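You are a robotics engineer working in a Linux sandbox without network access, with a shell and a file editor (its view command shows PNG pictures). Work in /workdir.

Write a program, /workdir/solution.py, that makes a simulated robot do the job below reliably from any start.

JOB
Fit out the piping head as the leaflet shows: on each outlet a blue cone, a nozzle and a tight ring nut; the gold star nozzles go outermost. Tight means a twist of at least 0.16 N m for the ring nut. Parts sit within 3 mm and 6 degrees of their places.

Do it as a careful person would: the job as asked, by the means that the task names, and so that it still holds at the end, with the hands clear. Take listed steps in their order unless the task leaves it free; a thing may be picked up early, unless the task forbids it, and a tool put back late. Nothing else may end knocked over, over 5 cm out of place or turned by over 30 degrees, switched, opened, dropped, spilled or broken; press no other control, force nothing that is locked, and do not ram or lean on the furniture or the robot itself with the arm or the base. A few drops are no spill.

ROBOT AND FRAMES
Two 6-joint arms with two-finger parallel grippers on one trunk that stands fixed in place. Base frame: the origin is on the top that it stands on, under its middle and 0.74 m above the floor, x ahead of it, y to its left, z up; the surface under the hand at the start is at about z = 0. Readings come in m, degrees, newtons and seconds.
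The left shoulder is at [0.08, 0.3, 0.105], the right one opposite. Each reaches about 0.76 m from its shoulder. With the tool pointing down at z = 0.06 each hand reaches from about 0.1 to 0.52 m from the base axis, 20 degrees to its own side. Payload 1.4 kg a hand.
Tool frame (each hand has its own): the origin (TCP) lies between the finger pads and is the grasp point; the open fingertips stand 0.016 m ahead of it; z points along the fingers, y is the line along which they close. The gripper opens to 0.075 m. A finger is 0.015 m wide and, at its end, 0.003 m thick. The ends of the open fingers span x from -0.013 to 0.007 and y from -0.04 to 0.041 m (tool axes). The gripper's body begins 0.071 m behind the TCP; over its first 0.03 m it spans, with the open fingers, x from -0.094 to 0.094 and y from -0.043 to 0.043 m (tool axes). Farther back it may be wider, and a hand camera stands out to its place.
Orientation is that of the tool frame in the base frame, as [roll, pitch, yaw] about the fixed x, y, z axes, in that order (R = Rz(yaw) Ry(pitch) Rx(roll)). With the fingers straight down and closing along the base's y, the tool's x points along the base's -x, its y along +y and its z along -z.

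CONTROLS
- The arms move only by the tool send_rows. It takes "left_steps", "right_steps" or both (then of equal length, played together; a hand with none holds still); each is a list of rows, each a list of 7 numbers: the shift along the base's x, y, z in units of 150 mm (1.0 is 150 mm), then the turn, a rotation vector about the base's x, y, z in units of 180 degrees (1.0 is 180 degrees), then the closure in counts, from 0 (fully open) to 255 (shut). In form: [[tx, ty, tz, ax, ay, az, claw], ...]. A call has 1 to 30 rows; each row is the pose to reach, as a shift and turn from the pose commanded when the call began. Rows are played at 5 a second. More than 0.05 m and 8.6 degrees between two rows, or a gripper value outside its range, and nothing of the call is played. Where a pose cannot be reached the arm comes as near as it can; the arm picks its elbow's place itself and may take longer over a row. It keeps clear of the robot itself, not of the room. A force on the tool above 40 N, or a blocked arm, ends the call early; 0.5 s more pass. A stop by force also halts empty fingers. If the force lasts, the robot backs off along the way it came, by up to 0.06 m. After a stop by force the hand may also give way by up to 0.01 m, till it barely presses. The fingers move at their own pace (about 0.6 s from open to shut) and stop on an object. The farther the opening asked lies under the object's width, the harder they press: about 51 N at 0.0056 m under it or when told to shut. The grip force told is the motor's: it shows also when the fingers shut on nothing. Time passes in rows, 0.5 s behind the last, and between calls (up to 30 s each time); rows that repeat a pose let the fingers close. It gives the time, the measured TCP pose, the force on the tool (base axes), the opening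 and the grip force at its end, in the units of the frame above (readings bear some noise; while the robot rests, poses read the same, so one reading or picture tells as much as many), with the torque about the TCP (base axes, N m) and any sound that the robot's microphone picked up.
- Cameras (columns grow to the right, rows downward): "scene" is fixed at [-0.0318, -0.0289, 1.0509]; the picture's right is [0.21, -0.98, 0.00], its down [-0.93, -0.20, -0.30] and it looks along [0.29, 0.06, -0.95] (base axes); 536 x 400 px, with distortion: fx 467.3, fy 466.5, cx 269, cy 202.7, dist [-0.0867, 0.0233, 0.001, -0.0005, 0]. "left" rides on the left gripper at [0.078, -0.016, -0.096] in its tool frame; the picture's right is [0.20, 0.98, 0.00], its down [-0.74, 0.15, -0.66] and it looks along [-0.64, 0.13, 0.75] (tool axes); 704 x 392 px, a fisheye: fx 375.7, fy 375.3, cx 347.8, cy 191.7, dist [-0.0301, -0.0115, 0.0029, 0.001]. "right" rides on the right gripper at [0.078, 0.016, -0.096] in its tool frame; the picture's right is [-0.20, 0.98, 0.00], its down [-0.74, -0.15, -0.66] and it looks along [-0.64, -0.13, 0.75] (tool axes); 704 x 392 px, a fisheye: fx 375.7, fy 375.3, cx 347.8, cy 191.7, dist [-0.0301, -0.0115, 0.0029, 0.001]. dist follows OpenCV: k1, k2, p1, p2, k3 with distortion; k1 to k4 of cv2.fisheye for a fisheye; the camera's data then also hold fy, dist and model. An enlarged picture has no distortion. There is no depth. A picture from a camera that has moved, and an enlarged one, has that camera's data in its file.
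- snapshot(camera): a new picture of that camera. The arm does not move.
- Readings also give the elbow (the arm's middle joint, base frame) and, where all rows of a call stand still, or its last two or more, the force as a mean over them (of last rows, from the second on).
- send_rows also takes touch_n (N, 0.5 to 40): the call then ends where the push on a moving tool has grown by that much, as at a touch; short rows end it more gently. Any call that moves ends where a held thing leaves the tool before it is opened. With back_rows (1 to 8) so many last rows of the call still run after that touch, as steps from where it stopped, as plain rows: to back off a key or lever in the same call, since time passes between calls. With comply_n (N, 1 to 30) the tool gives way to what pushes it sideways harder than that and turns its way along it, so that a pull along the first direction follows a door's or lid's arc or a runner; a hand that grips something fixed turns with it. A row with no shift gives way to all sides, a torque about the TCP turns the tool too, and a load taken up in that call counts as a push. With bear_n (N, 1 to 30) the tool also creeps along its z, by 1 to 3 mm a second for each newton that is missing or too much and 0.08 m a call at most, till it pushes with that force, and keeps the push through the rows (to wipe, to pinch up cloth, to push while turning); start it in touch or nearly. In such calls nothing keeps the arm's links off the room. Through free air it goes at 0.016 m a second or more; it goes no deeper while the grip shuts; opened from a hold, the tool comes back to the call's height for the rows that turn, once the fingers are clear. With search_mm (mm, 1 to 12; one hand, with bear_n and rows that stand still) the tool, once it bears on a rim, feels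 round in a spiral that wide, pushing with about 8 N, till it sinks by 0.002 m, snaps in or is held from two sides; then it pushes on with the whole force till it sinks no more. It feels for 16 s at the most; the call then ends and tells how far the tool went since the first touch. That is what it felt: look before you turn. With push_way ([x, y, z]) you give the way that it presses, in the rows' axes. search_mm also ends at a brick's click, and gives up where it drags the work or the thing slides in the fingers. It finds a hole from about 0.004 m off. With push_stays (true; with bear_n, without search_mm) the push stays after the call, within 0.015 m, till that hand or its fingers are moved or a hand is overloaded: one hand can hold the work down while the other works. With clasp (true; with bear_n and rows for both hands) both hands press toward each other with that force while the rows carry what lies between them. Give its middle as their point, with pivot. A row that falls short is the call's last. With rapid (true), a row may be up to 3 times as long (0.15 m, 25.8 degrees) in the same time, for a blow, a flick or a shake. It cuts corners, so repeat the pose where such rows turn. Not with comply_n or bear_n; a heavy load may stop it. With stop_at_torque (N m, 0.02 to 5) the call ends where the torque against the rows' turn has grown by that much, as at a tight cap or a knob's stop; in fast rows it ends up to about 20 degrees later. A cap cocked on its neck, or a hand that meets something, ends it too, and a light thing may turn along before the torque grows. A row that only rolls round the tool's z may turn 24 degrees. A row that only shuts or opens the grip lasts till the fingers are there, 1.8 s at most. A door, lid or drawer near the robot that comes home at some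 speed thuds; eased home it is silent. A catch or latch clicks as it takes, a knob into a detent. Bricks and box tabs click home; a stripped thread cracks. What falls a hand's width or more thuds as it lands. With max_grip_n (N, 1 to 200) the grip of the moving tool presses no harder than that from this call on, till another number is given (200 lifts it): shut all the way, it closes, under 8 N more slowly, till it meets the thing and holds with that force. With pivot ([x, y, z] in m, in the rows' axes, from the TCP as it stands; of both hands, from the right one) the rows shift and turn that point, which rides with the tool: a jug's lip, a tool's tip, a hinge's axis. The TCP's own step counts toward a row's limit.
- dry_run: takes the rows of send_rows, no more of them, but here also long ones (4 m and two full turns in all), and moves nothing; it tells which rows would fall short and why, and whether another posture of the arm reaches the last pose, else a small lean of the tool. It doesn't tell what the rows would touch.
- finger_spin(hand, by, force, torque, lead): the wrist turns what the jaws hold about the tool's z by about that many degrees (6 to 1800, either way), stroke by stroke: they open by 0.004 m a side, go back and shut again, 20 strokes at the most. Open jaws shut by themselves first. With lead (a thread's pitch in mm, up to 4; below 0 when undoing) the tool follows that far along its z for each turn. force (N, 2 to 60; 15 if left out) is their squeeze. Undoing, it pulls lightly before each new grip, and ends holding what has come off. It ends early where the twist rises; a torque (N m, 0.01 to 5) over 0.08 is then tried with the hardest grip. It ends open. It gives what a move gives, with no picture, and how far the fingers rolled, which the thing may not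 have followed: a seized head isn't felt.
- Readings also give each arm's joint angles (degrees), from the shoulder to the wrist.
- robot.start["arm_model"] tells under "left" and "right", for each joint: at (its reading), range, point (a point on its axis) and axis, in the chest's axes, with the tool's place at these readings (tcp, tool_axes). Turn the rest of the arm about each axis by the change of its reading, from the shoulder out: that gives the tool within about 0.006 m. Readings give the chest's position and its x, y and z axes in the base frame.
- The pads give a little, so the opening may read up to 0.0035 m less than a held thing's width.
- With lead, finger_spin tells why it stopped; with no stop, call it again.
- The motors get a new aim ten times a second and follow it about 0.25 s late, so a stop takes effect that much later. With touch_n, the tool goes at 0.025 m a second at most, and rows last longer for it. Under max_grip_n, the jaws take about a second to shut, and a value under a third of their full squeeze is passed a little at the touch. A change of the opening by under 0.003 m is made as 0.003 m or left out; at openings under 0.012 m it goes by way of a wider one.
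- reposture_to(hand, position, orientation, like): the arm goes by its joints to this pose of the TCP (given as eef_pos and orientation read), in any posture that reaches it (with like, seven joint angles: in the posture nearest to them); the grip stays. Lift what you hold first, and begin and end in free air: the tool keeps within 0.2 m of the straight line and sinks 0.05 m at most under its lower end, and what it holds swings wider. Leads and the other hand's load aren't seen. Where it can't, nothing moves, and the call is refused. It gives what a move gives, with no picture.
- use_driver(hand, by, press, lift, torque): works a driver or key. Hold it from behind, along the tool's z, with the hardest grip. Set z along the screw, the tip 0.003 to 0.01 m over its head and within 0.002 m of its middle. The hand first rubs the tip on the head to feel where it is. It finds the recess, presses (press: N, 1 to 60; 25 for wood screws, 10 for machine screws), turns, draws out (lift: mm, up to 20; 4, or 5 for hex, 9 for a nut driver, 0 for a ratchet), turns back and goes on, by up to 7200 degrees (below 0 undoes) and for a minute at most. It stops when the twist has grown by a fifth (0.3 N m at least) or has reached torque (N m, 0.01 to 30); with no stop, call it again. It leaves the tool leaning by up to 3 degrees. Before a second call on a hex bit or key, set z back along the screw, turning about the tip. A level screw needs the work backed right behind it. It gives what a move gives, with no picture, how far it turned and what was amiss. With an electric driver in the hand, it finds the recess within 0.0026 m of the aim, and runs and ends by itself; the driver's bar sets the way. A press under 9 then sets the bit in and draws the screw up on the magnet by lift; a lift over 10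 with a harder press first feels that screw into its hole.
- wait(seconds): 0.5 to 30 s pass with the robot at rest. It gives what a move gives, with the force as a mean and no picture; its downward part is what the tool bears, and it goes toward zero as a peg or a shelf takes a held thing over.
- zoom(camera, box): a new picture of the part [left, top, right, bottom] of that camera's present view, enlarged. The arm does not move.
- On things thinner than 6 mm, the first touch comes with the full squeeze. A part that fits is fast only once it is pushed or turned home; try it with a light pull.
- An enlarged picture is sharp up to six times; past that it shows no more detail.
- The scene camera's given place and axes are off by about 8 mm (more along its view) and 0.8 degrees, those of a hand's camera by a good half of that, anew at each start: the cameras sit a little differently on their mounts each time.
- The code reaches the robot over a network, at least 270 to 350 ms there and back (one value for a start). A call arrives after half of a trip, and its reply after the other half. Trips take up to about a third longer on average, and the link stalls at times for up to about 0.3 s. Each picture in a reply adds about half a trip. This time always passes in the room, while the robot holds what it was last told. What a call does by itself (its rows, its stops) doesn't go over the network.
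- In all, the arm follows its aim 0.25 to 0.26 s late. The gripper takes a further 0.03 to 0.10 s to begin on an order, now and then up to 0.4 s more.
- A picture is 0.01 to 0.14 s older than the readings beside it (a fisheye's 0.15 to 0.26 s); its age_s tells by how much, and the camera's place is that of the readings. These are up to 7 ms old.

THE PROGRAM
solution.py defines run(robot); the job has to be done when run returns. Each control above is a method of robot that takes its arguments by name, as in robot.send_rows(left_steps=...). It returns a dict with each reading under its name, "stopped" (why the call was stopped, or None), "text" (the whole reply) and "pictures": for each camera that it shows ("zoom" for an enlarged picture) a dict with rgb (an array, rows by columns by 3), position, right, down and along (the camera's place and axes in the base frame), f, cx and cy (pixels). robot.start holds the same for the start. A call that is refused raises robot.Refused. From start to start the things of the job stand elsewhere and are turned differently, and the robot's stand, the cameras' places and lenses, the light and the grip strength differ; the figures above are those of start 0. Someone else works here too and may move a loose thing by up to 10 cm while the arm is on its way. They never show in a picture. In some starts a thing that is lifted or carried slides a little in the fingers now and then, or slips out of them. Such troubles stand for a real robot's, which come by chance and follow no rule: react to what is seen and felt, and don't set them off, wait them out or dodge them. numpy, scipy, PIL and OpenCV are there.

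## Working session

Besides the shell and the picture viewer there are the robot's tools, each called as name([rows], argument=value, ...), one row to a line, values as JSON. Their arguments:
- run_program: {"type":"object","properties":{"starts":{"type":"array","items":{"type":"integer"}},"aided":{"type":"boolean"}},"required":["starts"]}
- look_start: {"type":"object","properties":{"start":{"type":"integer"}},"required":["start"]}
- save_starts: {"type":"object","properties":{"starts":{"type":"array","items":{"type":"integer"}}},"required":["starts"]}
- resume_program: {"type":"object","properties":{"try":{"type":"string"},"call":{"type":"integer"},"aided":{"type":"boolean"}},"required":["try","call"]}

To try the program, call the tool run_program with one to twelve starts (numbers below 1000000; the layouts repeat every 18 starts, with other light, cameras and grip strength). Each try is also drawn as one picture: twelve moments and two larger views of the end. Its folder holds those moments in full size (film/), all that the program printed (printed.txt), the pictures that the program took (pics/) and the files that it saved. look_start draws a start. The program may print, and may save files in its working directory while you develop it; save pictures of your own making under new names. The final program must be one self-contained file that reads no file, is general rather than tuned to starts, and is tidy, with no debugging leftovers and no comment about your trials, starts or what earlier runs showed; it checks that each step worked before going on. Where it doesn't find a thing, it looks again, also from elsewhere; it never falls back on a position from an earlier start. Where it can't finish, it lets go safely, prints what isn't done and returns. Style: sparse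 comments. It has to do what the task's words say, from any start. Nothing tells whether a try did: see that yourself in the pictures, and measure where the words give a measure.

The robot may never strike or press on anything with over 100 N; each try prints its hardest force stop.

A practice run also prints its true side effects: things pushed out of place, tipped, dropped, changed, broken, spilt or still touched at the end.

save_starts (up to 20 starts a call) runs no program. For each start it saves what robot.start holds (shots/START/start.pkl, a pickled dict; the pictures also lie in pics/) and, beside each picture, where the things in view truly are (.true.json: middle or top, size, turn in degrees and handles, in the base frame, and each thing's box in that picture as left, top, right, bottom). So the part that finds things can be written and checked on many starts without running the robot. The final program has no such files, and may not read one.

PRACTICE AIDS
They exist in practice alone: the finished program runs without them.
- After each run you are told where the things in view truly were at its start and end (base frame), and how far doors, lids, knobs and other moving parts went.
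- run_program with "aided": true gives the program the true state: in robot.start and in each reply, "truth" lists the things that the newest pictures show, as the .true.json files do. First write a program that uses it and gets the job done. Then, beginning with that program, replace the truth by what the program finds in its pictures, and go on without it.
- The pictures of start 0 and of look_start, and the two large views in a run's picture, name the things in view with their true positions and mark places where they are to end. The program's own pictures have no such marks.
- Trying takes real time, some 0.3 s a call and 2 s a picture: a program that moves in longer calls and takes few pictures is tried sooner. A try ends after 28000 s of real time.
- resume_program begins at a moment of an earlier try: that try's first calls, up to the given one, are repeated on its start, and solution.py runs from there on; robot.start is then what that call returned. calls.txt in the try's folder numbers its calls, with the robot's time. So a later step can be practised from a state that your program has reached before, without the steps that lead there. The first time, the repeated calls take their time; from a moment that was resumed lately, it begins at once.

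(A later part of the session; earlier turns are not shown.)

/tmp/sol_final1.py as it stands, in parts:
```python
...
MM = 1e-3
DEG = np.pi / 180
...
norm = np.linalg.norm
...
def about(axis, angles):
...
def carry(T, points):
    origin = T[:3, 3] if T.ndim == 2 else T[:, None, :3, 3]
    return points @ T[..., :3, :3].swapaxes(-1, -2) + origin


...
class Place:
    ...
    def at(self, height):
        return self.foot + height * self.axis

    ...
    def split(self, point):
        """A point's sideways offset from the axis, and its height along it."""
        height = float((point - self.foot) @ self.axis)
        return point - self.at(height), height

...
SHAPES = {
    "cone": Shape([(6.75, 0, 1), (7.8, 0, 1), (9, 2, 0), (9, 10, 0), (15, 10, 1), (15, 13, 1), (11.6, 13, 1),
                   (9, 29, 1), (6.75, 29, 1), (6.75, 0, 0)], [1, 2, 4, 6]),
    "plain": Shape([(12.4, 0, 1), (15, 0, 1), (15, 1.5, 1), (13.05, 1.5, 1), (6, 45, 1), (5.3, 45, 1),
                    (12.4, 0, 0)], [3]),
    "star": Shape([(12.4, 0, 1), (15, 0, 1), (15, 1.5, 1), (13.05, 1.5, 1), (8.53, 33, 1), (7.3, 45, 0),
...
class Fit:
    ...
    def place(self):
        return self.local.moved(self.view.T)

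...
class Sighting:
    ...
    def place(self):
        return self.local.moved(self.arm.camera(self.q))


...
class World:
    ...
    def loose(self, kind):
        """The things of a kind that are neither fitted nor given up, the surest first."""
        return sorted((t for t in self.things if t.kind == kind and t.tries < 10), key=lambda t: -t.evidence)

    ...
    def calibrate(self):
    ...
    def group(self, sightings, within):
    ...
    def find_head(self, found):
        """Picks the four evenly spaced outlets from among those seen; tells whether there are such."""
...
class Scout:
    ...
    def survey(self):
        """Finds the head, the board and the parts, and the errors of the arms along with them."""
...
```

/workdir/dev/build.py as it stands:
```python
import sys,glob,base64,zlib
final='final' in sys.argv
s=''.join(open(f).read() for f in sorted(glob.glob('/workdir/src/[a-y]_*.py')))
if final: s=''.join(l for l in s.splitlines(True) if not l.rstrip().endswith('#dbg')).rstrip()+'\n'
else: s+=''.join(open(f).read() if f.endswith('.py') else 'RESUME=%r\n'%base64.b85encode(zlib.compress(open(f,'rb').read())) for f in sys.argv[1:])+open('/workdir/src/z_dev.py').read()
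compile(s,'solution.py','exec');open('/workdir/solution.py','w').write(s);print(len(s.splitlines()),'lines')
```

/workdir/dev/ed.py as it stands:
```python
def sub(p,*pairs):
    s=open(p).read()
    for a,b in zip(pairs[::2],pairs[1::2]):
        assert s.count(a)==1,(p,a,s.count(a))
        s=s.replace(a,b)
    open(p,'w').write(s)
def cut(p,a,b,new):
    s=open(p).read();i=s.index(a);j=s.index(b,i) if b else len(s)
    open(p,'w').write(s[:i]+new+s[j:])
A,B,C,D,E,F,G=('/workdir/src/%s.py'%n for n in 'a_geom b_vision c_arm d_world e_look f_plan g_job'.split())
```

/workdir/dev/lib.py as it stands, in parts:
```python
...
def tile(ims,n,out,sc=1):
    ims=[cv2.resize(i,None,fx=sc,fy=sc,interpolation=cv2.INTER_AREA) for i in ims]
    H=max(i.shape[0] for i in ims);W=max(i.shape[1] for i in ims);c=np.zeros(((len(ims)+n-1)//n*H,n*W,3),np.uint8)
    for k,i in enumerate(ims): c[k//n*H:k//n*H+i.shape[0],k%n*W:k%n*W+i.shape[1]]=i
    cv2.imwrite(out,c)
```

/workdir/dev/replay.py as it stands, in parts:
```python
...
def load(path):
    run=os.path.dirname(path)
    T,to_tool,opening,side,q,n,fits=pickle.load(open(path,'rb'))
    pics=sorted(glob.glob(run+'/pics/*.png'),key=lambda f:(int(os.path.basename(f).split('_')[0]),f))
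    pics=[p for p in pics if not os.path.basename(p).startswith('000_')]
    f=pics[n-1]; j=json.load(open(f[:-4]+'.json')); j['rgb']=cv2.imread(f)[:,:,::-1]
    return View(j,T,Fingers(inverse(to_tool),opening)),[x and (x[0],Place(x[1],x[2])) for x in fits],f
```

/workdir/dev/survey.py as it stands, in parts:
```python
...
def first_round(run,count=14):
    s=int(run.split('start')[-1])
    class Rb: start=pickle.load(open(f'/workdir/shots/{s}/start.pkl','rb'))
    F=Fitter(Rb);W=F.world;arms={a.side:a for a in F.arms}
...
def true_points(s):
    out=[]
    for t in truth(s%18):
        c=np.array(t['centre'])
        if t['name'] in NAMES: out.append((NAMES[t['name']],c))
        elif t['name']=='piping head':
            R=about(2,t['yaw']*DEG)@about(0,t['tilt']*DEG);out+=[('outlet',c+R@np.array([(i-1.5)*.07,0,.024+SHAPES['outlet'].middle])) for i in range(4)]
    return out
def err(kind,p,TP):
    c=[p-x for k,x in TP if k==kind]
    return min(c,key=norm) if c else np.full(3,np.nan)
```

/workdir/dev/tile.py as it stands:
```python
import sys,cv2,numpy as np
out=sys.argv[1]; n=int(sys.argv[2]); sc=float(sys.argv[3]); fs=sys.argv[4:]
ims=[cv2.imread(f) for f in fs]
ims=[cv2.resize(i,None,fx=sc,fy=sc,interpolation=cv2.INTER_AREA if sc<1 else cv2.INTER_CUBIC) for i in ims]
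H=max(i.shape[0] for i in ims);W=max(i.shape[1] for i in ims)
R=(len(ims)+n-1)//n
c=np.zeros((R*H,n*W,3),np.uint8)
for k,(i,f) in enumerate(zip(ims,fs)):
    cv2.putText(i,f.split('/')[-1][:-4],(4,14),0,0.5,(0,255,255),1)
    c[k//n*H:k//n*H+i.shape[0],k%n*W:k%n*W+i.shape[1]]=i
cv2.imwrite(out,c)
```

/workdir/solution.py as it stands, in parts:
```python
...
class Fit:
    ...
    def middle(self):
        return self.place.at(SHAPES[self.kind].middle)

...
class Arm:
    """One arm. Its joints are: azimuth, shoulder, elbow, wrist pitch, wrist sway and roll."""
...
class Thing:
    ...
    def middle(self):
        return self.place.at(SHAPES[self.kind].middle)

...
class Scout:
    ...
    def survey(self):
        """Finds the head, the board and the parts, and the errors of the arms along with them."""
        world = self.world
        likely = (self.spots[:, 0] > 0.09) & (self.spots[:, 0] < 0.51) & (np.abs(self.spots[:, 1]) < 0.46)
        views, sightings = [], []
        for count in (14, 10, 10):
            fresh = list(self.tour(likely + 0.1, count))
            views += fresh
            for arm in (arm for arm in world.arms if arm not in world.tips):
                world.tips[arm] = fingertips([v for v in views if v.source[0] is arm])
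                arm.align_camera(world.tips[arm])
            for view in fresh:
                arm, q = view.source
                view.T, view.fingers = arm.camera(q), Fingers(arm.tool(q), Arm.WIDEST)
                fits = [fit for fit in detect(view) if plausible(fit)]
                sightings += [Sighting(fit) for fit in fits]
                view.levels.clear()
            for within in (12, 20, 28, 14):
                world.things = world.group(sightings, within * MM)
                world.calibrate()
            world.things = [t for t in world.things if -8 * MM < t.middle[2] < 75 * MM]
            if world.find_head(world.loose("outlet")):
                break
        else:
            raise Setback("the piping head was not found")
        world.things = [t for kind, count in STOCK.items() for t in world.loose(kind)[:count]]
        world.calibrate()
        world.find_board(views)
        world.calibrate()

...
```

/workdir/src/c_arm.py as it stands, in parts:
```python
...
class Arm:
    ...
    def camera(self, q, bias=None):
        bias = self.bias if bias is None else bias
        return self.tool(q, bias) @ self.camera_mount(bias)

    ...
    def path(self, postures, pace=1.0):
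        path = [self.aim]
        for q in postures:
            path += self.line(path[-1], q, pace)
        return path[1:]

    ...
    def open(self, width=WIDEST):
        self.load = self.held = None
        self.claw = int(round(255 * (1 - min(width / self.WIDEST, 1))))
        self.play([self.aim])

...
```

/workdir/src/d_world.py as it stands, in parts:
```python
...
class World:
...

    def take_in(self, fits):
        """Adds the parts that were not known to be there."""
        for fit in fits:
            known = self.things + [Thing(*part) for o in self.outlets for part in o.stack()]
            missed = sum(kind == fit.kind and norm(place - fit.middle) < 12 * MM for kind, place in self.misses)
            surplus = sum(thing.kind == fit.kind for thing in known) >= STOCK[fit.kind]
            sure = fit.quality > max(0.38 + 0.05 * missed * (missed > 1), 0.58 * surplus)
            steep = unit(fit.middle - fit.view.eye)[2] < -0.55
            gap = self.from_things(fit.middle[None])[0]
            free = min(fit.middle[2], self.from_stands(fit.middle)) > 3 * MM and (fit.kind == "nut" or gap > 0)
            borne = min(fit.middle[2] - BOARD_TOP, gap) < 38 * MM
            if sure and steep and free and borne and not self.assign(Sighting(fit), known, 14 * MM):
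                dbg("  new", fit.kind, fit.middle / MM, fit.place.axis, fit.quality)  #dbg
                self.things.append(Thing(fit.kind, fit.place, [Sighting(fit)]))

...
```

save_starts(starts=[123,55,79,94,36,37,38,39,41,45,46,48,49,52,107,125,143,60,78,62])

```text
shots/123: start.pkl, pics/000_scene.true.json, pics/000_right.true.json, pics/000_left.true.json
shots/55: start.pkl, pics/000_scene.true.json, pics/000_right.true.json, pics/000_left.true.json
shots/79: start.pkl, pics/000_scene.true.json, pics/000_right.true.json, pics/000_left.true.json
shots/94: start.pkl, pics/000_scene.true.json, pics/000_right.true.json, pics/000_left.true.json
shots/36: start.pkl, pics/000_scene.true.json, pics/000_right.true.json, pics/000_left.true.json
shots/37: start.pkl, pics/000_scene.true.json, pics/000_right.true.json, pics/000_left.true.json
shots/38: start.pkl, pics/000_scene.true.json, pics/000_right.true.json, pics/000_left.true.json
shots/39: start.pkl, pics/000_scene.true.json, pics/000_right.true.json, pics/000_left.true.json
shots/41: start.pkl, pics/000_scene.true.json, pics/000_right.true.json, pics/000_left.true.json
shots/45: start.pkl, pics/000_scene.true.json, pics/000_right.true.json, pics/000_left.true.json
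shots/46: start.pkl, pics/000_scene.true.json, pics/000_right.true.json, pics/000_left.true.json
shots/48: start.pkl, pics/000_scene.true.json, pics/000_right.true.json, pics/000_left.true.json
shots/49: start.pkl, pics/000_scene.true.json, pics/000_right.true.json, pics/000_left.true.json
shots/52: start.pkl, pics/000_scene.true.json, pics/000_right.true.json, pics/000_left.true.json
shots/107: start.pkl, pics/000_scene.true.json, pics/000_right.true.json, pics/000_left.true.json
shots/125: start.pkl, pics/000_scene.true.json, pics/000_right.true.json, pics/000_left.true.json
shots/143: start.pkl, pics/000_scene.true.json, pics/000_right.true.json, pics/000_left.true.json
shots/60: start.pkl, pics/000_scene.true.json, pics/000_right.true.json, pics/000_left.true.json
shots/78: start.pkl, pics/000_scene.true.json, pics/000_right.true.json, pics/000_left.true.json
shots/62: start.pkl, pics/000_scene.true.json, pics/000_right.true.json, pics/000_left.true.json
```

```bash
cd /workdir; python3 - <<'E'
exec(open('dev/ed.py').read())
sub(D,'''    def take_in(self, fits):
''','''    def match_arms(self, sightings):
        """Turns the models of the arms about their feet, to where they agree best on what both have seen."""
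        turns = np.arange(-6, 6.1, 0.5) * DEG
        kinds, points = [], []
        for arm in self.arms:
            own = [s for s in sightings if s.arm is arm]
            middles = np.reshape([carry(arm.camera(s.q), s.middle) for s in own], (-1, 3))
            kinds.append(np.array([s.kind for s in own], str))
            points.append(arm.base + (middles - arm.base) @ about(2, -turns))
        gaps = norm(points[0][:, None, :, None] - points[1][:, None], axis=-1)
        agreement = np.exp(-0.5 * (gaps / (8 * MM)) ** 2) * (kinds[0][:, None] == kinds[1])
        score = agreement.max(-1, initial=0).sum(-1) - np.add.outer(turns ** 2, turns ** 2) / (6 * DEG) ** 2
        for arm, best in zip(self.arms, np.unravel_index(score.argmax(), score.shape)):
            arm.bias[0] += turns[best]

    def take_in(self, fits):
''')
E
cat > /tmp/s2.py <<'E'
exec(open('/workdir/dev/survey.py').read())
np.set_printoptions(precision=0,suppress=True,linewidth=200)
for run in sys.argv[1:]:
    s=int(run.split('start')[-1])
    if not os.path.exists(f'/workdir/shots/{s}'): continue
    c=f'/tmp/sv_{run}.pkl'
    if not os.path.exists(c):
        F,S,V=first_round(run)
        for a in F.arms: a.robot=None
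        pickle.dump((F.world,S),open(c,'wb'))
    TP=true_points(s);out=[]
    for new in (0,1):
        W,S=pickle.load(open(c,'rb'));sh=[]
        for within in (12,20,28,14):
            if new and within==28:
                b=[a.bias[0] for a in W.arms];W.match_arms(S);out.append('turn '+str([round((a.bias[0]-x)/DEG,1) for a,x in zip(W.arms,b)]).replace('np.float64',''))
            W.things=W.group(S,within*MM);W.calibrate()
            sh.append(sum(len({s.arm for s in t.sightings})>1 for t in W.things))
        out.append(f"{sh} "+' '.join(str(np.nanmedian([err(s.kind,s.place.at(SHAPES[s.kind].middle),TP)/MM for s in S if s.arm is a],axis=0)[:2]).replace('.','') for a in W.arms))
    print(run,*out,'az',[float(round(a.bias[0]/DEG,1)) for a in W.arms],'head',W.find_head(W.loose('outlet')),flush=True)
E
sleep 2; ls shots | wc -l
```

```text
59
```

```bash
cd /workdir/runs && export OMP_NUM_THREADS=1 OPENBLAS_NUM_THREADS=1; (python3 /tmp/s2.py 027_* 020_* > /tmp/o1 2>&1 &  python3 /tmp/s2.py 026_* 025_* > /tmp/o2 2>&1; wait); cat /tmp/o1 /tmp/o2 | sed 's/_start/ /'
```

```text
027 1008 [7, 7, 7, 7] [-6  2] [-4  2] turn [(0.5), (0.0)] [7, 7, 7, 7] [-6  2] [-4  2] az [0.5, 0.5] head True
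027 1009 [4, 5, 5, 5] [-6  2] [-5  3] turn [(0.5), (0.0)] [4, 5, 5, 5] [-6  2] [-5  3] az [-0.3, -0.9] head True
027 1010 [0, 6, 6, 6] [-13   2] [-11   3] turn [(0.5), (0.0)] [0, 6, 6, 6] [-13   2] [-11   3] az [0.7, 0.8] head False
027 1011 [0, 1, 5, 5] [-10  10] [-0  4] turn [(0.5), (0.0)] [0, 1, 5, 5] [-10  10] [-0  4] az [0.7, 2.1] head True
027 1012 [3, 6, 6, 6] [-2  2] [-3 -1] turn [(0.0), (0.0)] [3, 6, 6, 6] [-2  2] [-3 -1] az [-0.1, -0.6] head True
027 1013 [6, 7, 8, 7] [ 1 -2] [-1 -3] turn [(0.0), (0.0)] [6, 7, 8, 7] [ 1 -2] [-1 -3] az [0.4, -0.0] head True
027 1014 [2, 6, 6, 6] [ 6 -5] [ 2 -4] turn [(0.0), (0.0)] [2, 6, 6, 6] [ 6 -5] [ 2 -4] az [-0.3, -2.1] head True
027 1015 [1, 5, 5, 5] [12  3] [17  2] turn [(0.0), (0.0)] [1, 5, 5, 5] [12  3] [17  2] az [0.5, 0.7] head True
027 1016 [4, 7, 8, 8] [7 2] [11  2] turn [(0.0), (0.0)] [4, 7, 8, 8] [7 2] [11  2] az [0.7, 0.1] head True
027 1017 [6, 7, 7, 7] [-6  2] [-4  2] turn [(0.5), (0.0)] [6, 7, 7, 7] [-6  2] [-4  2] az [0.9, -0.5] head True
027 1018 [0, 0, 0, 0] [10 -4] [-24   5] turn [(-2.0), (-4.5)] [0, 0, 3, 3] [ 4 -8] [-10  -8] az [-1.3, -3.0] head False
027 1019 [7, 9, 9, 9] [-1  6] [4 5] turn [(0.0), (0.0)] [7, 9, 9, 9] [-1  6] [4 5] az [0.0, 0.5] head True
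020 107 [1, 4, 4, 4] [-4 -2] [-5 -3] turn [(0.0), (-0.5)] [1, 4, 4, 4] [-4 -2] [-5 -3] az [-0.1, 0.1] head True
020 112 [4, 7, 7, 6] [-2  1] [-4 -1] turn [(0.5), (-0.5)] [4, 7, 7, 6] [-2  1] [-4 -1] az [0.1, -0.8] head True
020 125 [0, 5, 5, 5] [-3 -2] [-4 -3] turn [(0.5), (0.0)] [0, 5, 5, 5] [-3 -2] [-4 -3] az [0.2, -0.1] head True
020 143 [0, 4, 4, 4] [-3 -1] [-3 -3] turn [(0.0), (0.0)] [0, 4, 4, 4] [-3 -1] [-3 -3] az [0.2, 0.5] head False
020 60 [3, 10, 10, 9] [ 8 -5] [ 5 -6] turn [(0.0), (0.0)] [3, 10, 10, 9] [ 8 -5] [ 5 -6] az [-0.6, -2.2] head True
020 62 [3, 7, 7, 7] [8 3] [13  2] turn [(0.5), (0.0)] [3, 7, 7, 7] [8 3] [13  2] az [1.0, -0.0] head True
020 78 [3, 7, 7, 7] [ 8 -4] [ 5 -6] turn [(0.0), (0.0)] [3, 7, 7, 7] [ 8 -4] [ 5 -6] az [-0.4, -2.1] head True
020 94 [6, 6, 6, 6] [-5 -0] [-4  1] turn [(0.0), (0.0)] [6, 6, 6, 6] [-5 -0] [-4  1] az [-0.0, -0.1] head True
026 112 [5, 8, 8, 7] [-3  1] [-4 -1] turn [(0.5), (-0.5)] [5, 8, 8, 7] [-3  1] [-4 -1] az [0.2, -0.8] head True
026 123 [2, 8, 8, 8] [11  5] [13  5] turn [(0.0), (0.0)] [2, 8, 8, 8] [11  5] [13  5] az [0.3, -0.1] head True
026 130 [3, 6, 6, 6] [-7 -1] [-7  1] turn [(0.5), (-0.5)] [3, 6, 6, 6] [-7 -1] [-7  1] az [-0.4, -0.6] head True
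026 148 [5, 7, 7, 7] [-4  2] [-3  2] turn [(0.0), (0.0)] [5, 7, 7, 7] [-4  2] [-3  2] az [0.3, -0.5] head True
026 161 [1, 7, 8, 7] [-2 -2] [-4 -2] turn [(0.5), (0.0)] [1, 7, 8, 7] [-2 -2] [-4 -2] az [0.2, 0.0] head True
026 166 [5, 7, 7, 6] [-2  1] [-2  2] turn [(0.0), (0.0)] [5, 7, 7, 6] [-2  1] [-2  2] az [-0.0, -0.7] head True
026 55 [2, 8, 8, 8] [-4  2] [-4  4] turn [(0.5), (-0.5)] [2, 8, 8, 8] [-4  2] [-4  4] az [-0.1, -0.7] head True
026 79 [0, 4, 4, 4] [14  7] [20  3] turn [(0.0), (0.0)] [0, 4, 4, 4] [14  7] [20  3] az [1.6, 0.7] head True
026 80 [2, 6, 6, 5] [9 2] [13  1] turn [(0.0), (0.0)] [2, 6, 6, 5] [9 2] [13  1] az [0.8, -0.2] head True
026 83 [6, 8, 8, 8] [-1  7] [3 5] turn [(0.5), (0.0)] [6, 8, 8, 8] [-1  7] [3 5] az [-0.0, 0.7] head True
026 86 [2, 4, 4, 4] [2 1] [1 1] turn [(0.5), (0.0)] [2, 4, 4, 4] [2 1] [1 1] az [-0.2, -1.0] head True
026 96 [4, 9, 9, 9] [ 8 -5] [ 3 -4] turn [(0.0), (0.0)] [4, 9, 9, 9] [ 8 -5] [ 3 -4] az [-0.4, -2.2] head True
025 112 [4, 7, 8, 7] [-3  2] [-3  1] turn [(0.5), (-0.5)] [4, 7, 8, 7] [-3  2] [-3  1] az [0.1, -0.8] head True
025 36 [7, 8, 8, 8] [-5  2] [-3  2] turn [(0.5), (0.0)] [7, 8, 8, 8] [-5  2] [-3  2] az [0.1, -0.0] head True
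025 37 [5, 5, 5, 5] [-3  1] [-3  1] turn [(0.0), (0.0)] [5, 5, 5, 5] [-3  1] [-3  1] az [-0.2, -0.7] head True
025 38 [0, 7, 7, 7] [-10   3] [-8  4] turn [(0.5), (0.0)] [0, 7, 7, 7] [-10   3] [-8  4] az [0.7, 0.9] head True
025 39 [3, 6, 6, 6] [-10   5] [-1  6] turn [(0.5), (0.0)] [3, 6, 6, 6] [-10   5] [-1  6] az [1.0, 2.1] head True
025 41 [5, 7, 7, 7] [-1 -4] [-2 -4] turn [(0.0), (0.0)] [5, 7, 7, 7] [-1 -4] [-2 -4] az [0.3, 0.1] head True
025 45 [6, 7, 7, 7] [-8  6] [-5  6] turn [(0.0), (0.0)] [6, 7, 7, 7] [-8  6] [-5  6] az [1.2, 0.1] head True
025 46 [4, 4, 4, 4] [ 2 -5] [-7 -7] turn [(0.0), (0.0)] [4, 4, 4, 4] [ 2 -5] [-7 -7] az [-1.2, -2.5] head True
025 48 [0, 6, 6, 6] [-15   0] [-13   1] turn [(0.5), (0.0)] [0, 6, 6, 6] [-15   0] [-13   1] az [0.3, 0.6] head True
025 49 [0, 7, 7, 7] [11  2] [12  0] turn [(0.0), (0.0)] [0, 7, 7, 7] [11  2] [12  0] az [0.1, 0.4] head True
025 52 [1, 6, 6, 6] [-2 -1] [-8 -1] turn [(0.0), (0.0)] [1, 6, 6, 6] [-2 -1] [-8 -1] az [-0.6, -1.3] head True
025 94 [6, 6, 6, 6] [-5 -1] [-5  0] turn [(0.0), (0.0)] [6, 6, 6, 6] [-5 -1] [-5  0] az [-0.1, -0.2] head True
```

```bash
cd /workdir && python3 - <<'E'
exec(open('dev/ed.py').read())
sub(D,'''    def take_in(self, fits):
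''','''    def sort_out(self, sightings):
        """Makes things of the sightings of a survey; tells how many of them both arms have seen."""
        for gates in ((12, 20), (28, 14)):
            self.match_arms(sightings)
            for within in gates:
                self.things = self.group(sightings, within * MM)
                self.calibrate()
        self.things = [t for t in self.things if -8 * MM < t.middle[2] < 75 * MM]
        return sum(len({s.arm for s in t.sightings}) > 1 for t in self.things)

    def take_in(self, fits):
''')
sub(E,"        for count in (14, 10, 10):\n","        for count, shared in ((14, 4), (10, 3), (10, 0)):\n",
'''            for within in (12, 20, 28, 14):
                world.things = world.group(sightings, within * MM)
                world.calibrate()
            world.things = [t for t in world.things if -8 * MM < t.middle[2] < 75 * MM]
            if world.find_head(world.loose("outlet")):
''','''            if world.sort_out(sightings) >= shared and world.find_head(world.loose("outlet")):
''')
E
cat > /tmp/s3.py <<'E'
exec(open('/workdir/dev/survey.py').read())
def rigid(W,S,TP):
    P=[];Q=[]
    for s in S:
        p=s.place.at(SHAPES[s.kind].middle);e=err(s.kind,p,TP)
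        if norm(e)<.04: P.append(p);Q.append(p-e)
    P=np.array(P);Q=np.array(Q);R=Rotation.align_vectors(Q-Q.mean(0),P-P.mean(0))[0]
    return np.sqrt((norm(R.apply(P-P.mean(0))-(Q-Q.mean(0)),axis=1)**2).mean())/MM,norm(P-Q,axis=1).mean()/MM
rows=[]
for c in sorted(glob.glob('/tmp/sv_*.pkl')):
    row=[]
    for mode in range(4):
        W,S=pickle.load(open(c,'rb'));Arm.SPREAD[0]=(1.5 if mode==3 else 1)*DEG
        if mode==2: W.sort_out(S)
        else:
            for within in (12,20,28,14):
                if mode and within==28: W.match_arms(S)
                W.things=W.group(S,within*MM);W.calibrate()
        row+=[*rigid(W,S,true_points(int(c[:-4].split('start')[1])))]
    rows.append(row)
    if np.ptp(row[::2])>.5: print(c[8:-4],np.round(row,1))
print(np.mean(rows,0),np.max(rows,0))
E
OMP_NUM_THREADS=1 OPENBLAS_NUM_THREADS=1 python3 /tmp/s3.py
```

```text
026_start79 [ 6.  19.5  6.  19.5  6.  19.5  5.  19.8]
027_start1018 [13.9 17.4  3.9 12.   3.9 12.   3.9 14. ]
[5.63 9.24 5.4  9.12 5.4  9.12 5.37 9.34] [13.86 19.51  8.73 19.51  8.73 19.51  8.73 19.8 ]
```

```bash
cd /workdir; cat > dev/endnuts.py <<'E'
# the last close-up of each nut in a run of the final build
import sys,glob,os,subprocess
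out=[]
for d in sys.argv[1:]:
    P=sorted(glob.glob(f'/workdir/runs/{d}/pics/*.png'),key=lambda p:int(os.path.basename(p).split('_')[0]))
    run=[]
    for p in P+['end']:
        if 'zoom' in p: run.append(p)
        else:
            if len(run)>=9: out.append(run[-1])
            run=[]
subprocess.run(['python3','/workdir/dev/tile.py','/tmp/t.png','8','0.22',*out])
E
python3 dev/endnuts.py 027_start1018 027_start1017; cp /tmp/t.png /tmp/t1.png; for s in 1011 1009 1016; do ls runs/027_start$s/pics/*.png | sed 's/.*\///;s/.png//' | sort -n | sed 's/_zoom/z/;s/_left/L/;s/_right/R/' | tail -n +18 | head -90 | tr '\n' ' '; echo; echo; done; head -3 runs/027_start1009/calls.txt | cut -c1-200; grep -n "left the tool" runs/027_start1009/calls.txt | cut -c1-150
```

```text
065L 066z 070z 079z 084z 088z 105z 111L 112z 116z 124z 129z 133z 143z 150R 151z 157z 165z 169z 173z 189z 195z 206z 211z 230z 242z 247R 248z 251z 262z 266z 271z 281z 287R 288z 291z 298z 303z 307z 316z 323L 324z 327z 335z 339z 343z 355z 360L 361z 365z 374z 378z 382z 393z 400R 401z 406z 414z 419z 422z 434z 441L 442z 445z 454z 458z 461z 475z 480L 481z 486z 496z 500z 506z 511z 520z 530z 540z 550z 559z 569z 589R 590z 594z 602z 606z 612z 625z 635z 644z 

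062R 064z 069z 077z 082z 087z 100z 103z 119z 126L 127z 131z 139z 143z 149z 165z 171L 172z 176z 183z 188z 193z 203z 209L 210z 213z 224z 230z 237z 249z 255L 256z 262z 273z 277z 281z 297z 304R 305z 308z 319z 323z 327z 341z 348L 349z 352z 359z 363z 368z 380z 387R 388z 391z 398z 402z 407z 418z 423R 424z 429z 436z 440z 447z 455z 463z 473z 482z 493z 503z 514z 534L 535z 539z 554L 557L 563L 564z 568z 577z 581z 588z 595z 602z 612z 623z 633z 644z 655z 678L 

062R 063z 067z 076z 081z 087z 097z 105L 106z 110z 118z 123z 127z 138z 145R 146z 149z 157z 162z 168z 186z 191z 202z 208R 209z 212z 223z 226z 237z 244R 245z 248z 256z 261z 267z 279z 286L 287z 291z 302z 306z 311z 324z 331R 332z 337z 346z 351z 355z 367z 373R 374z 378z 387z 392z 397z 409z 415R 416z 421R 424R 430R 433R 436R 439R 442R 446R 449R 452R 456L 462L 463z 470R 474R 480L 481z 488z 495z 500z 505z 517z 524R 525z 533L 534z 537z 545z 550z 558z 564z 

1 3.6 s send_rows
2 6.7 s send_rows
3 7.7 s send_rows
```

View /tmp/t1.png

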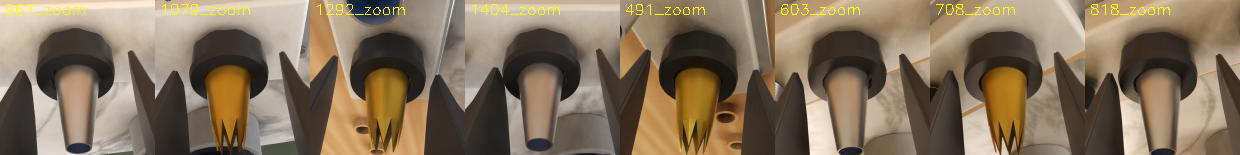

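```bash
cd /workdir; cd runs/027_start1011/pics && python3 ../../../dev/tile.py /tmp/t.png 5 0.33 151_zoom.png 165_zoom.png 169_zoom.png 173_zoom.png 189_zoom.png 195_zoom.png 206_zoom.png 211_zoom.png 230_zoom.png 242_zoom.png 251_zoom.png 262_zoom.png 266_zoom.png 271_zoom.png 281_zoom.png
```

```text
(no output)
```

View /tmp/t.png

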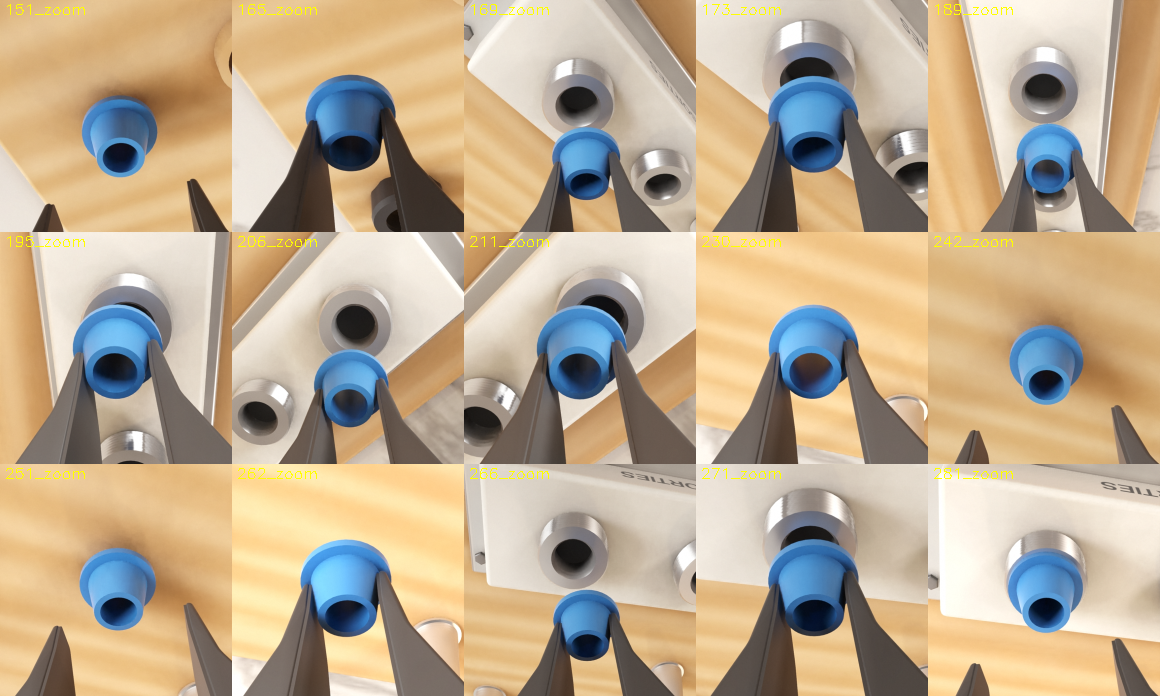

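```bash
cd /workdir && python3 dev/build.py final && python3 dev/lint.py | grep -v '^#' && cp solution.py /tmp/sol_final2.py && diff /tmp/sol_final1.py solution.py | grep -c '^[<>]'
```

```text
2073 lines
long [] trailing []
leftovers []
unused ['run']
blank runs [] headers [3, 3, 3, 3, 3, 3, 3]
33
```

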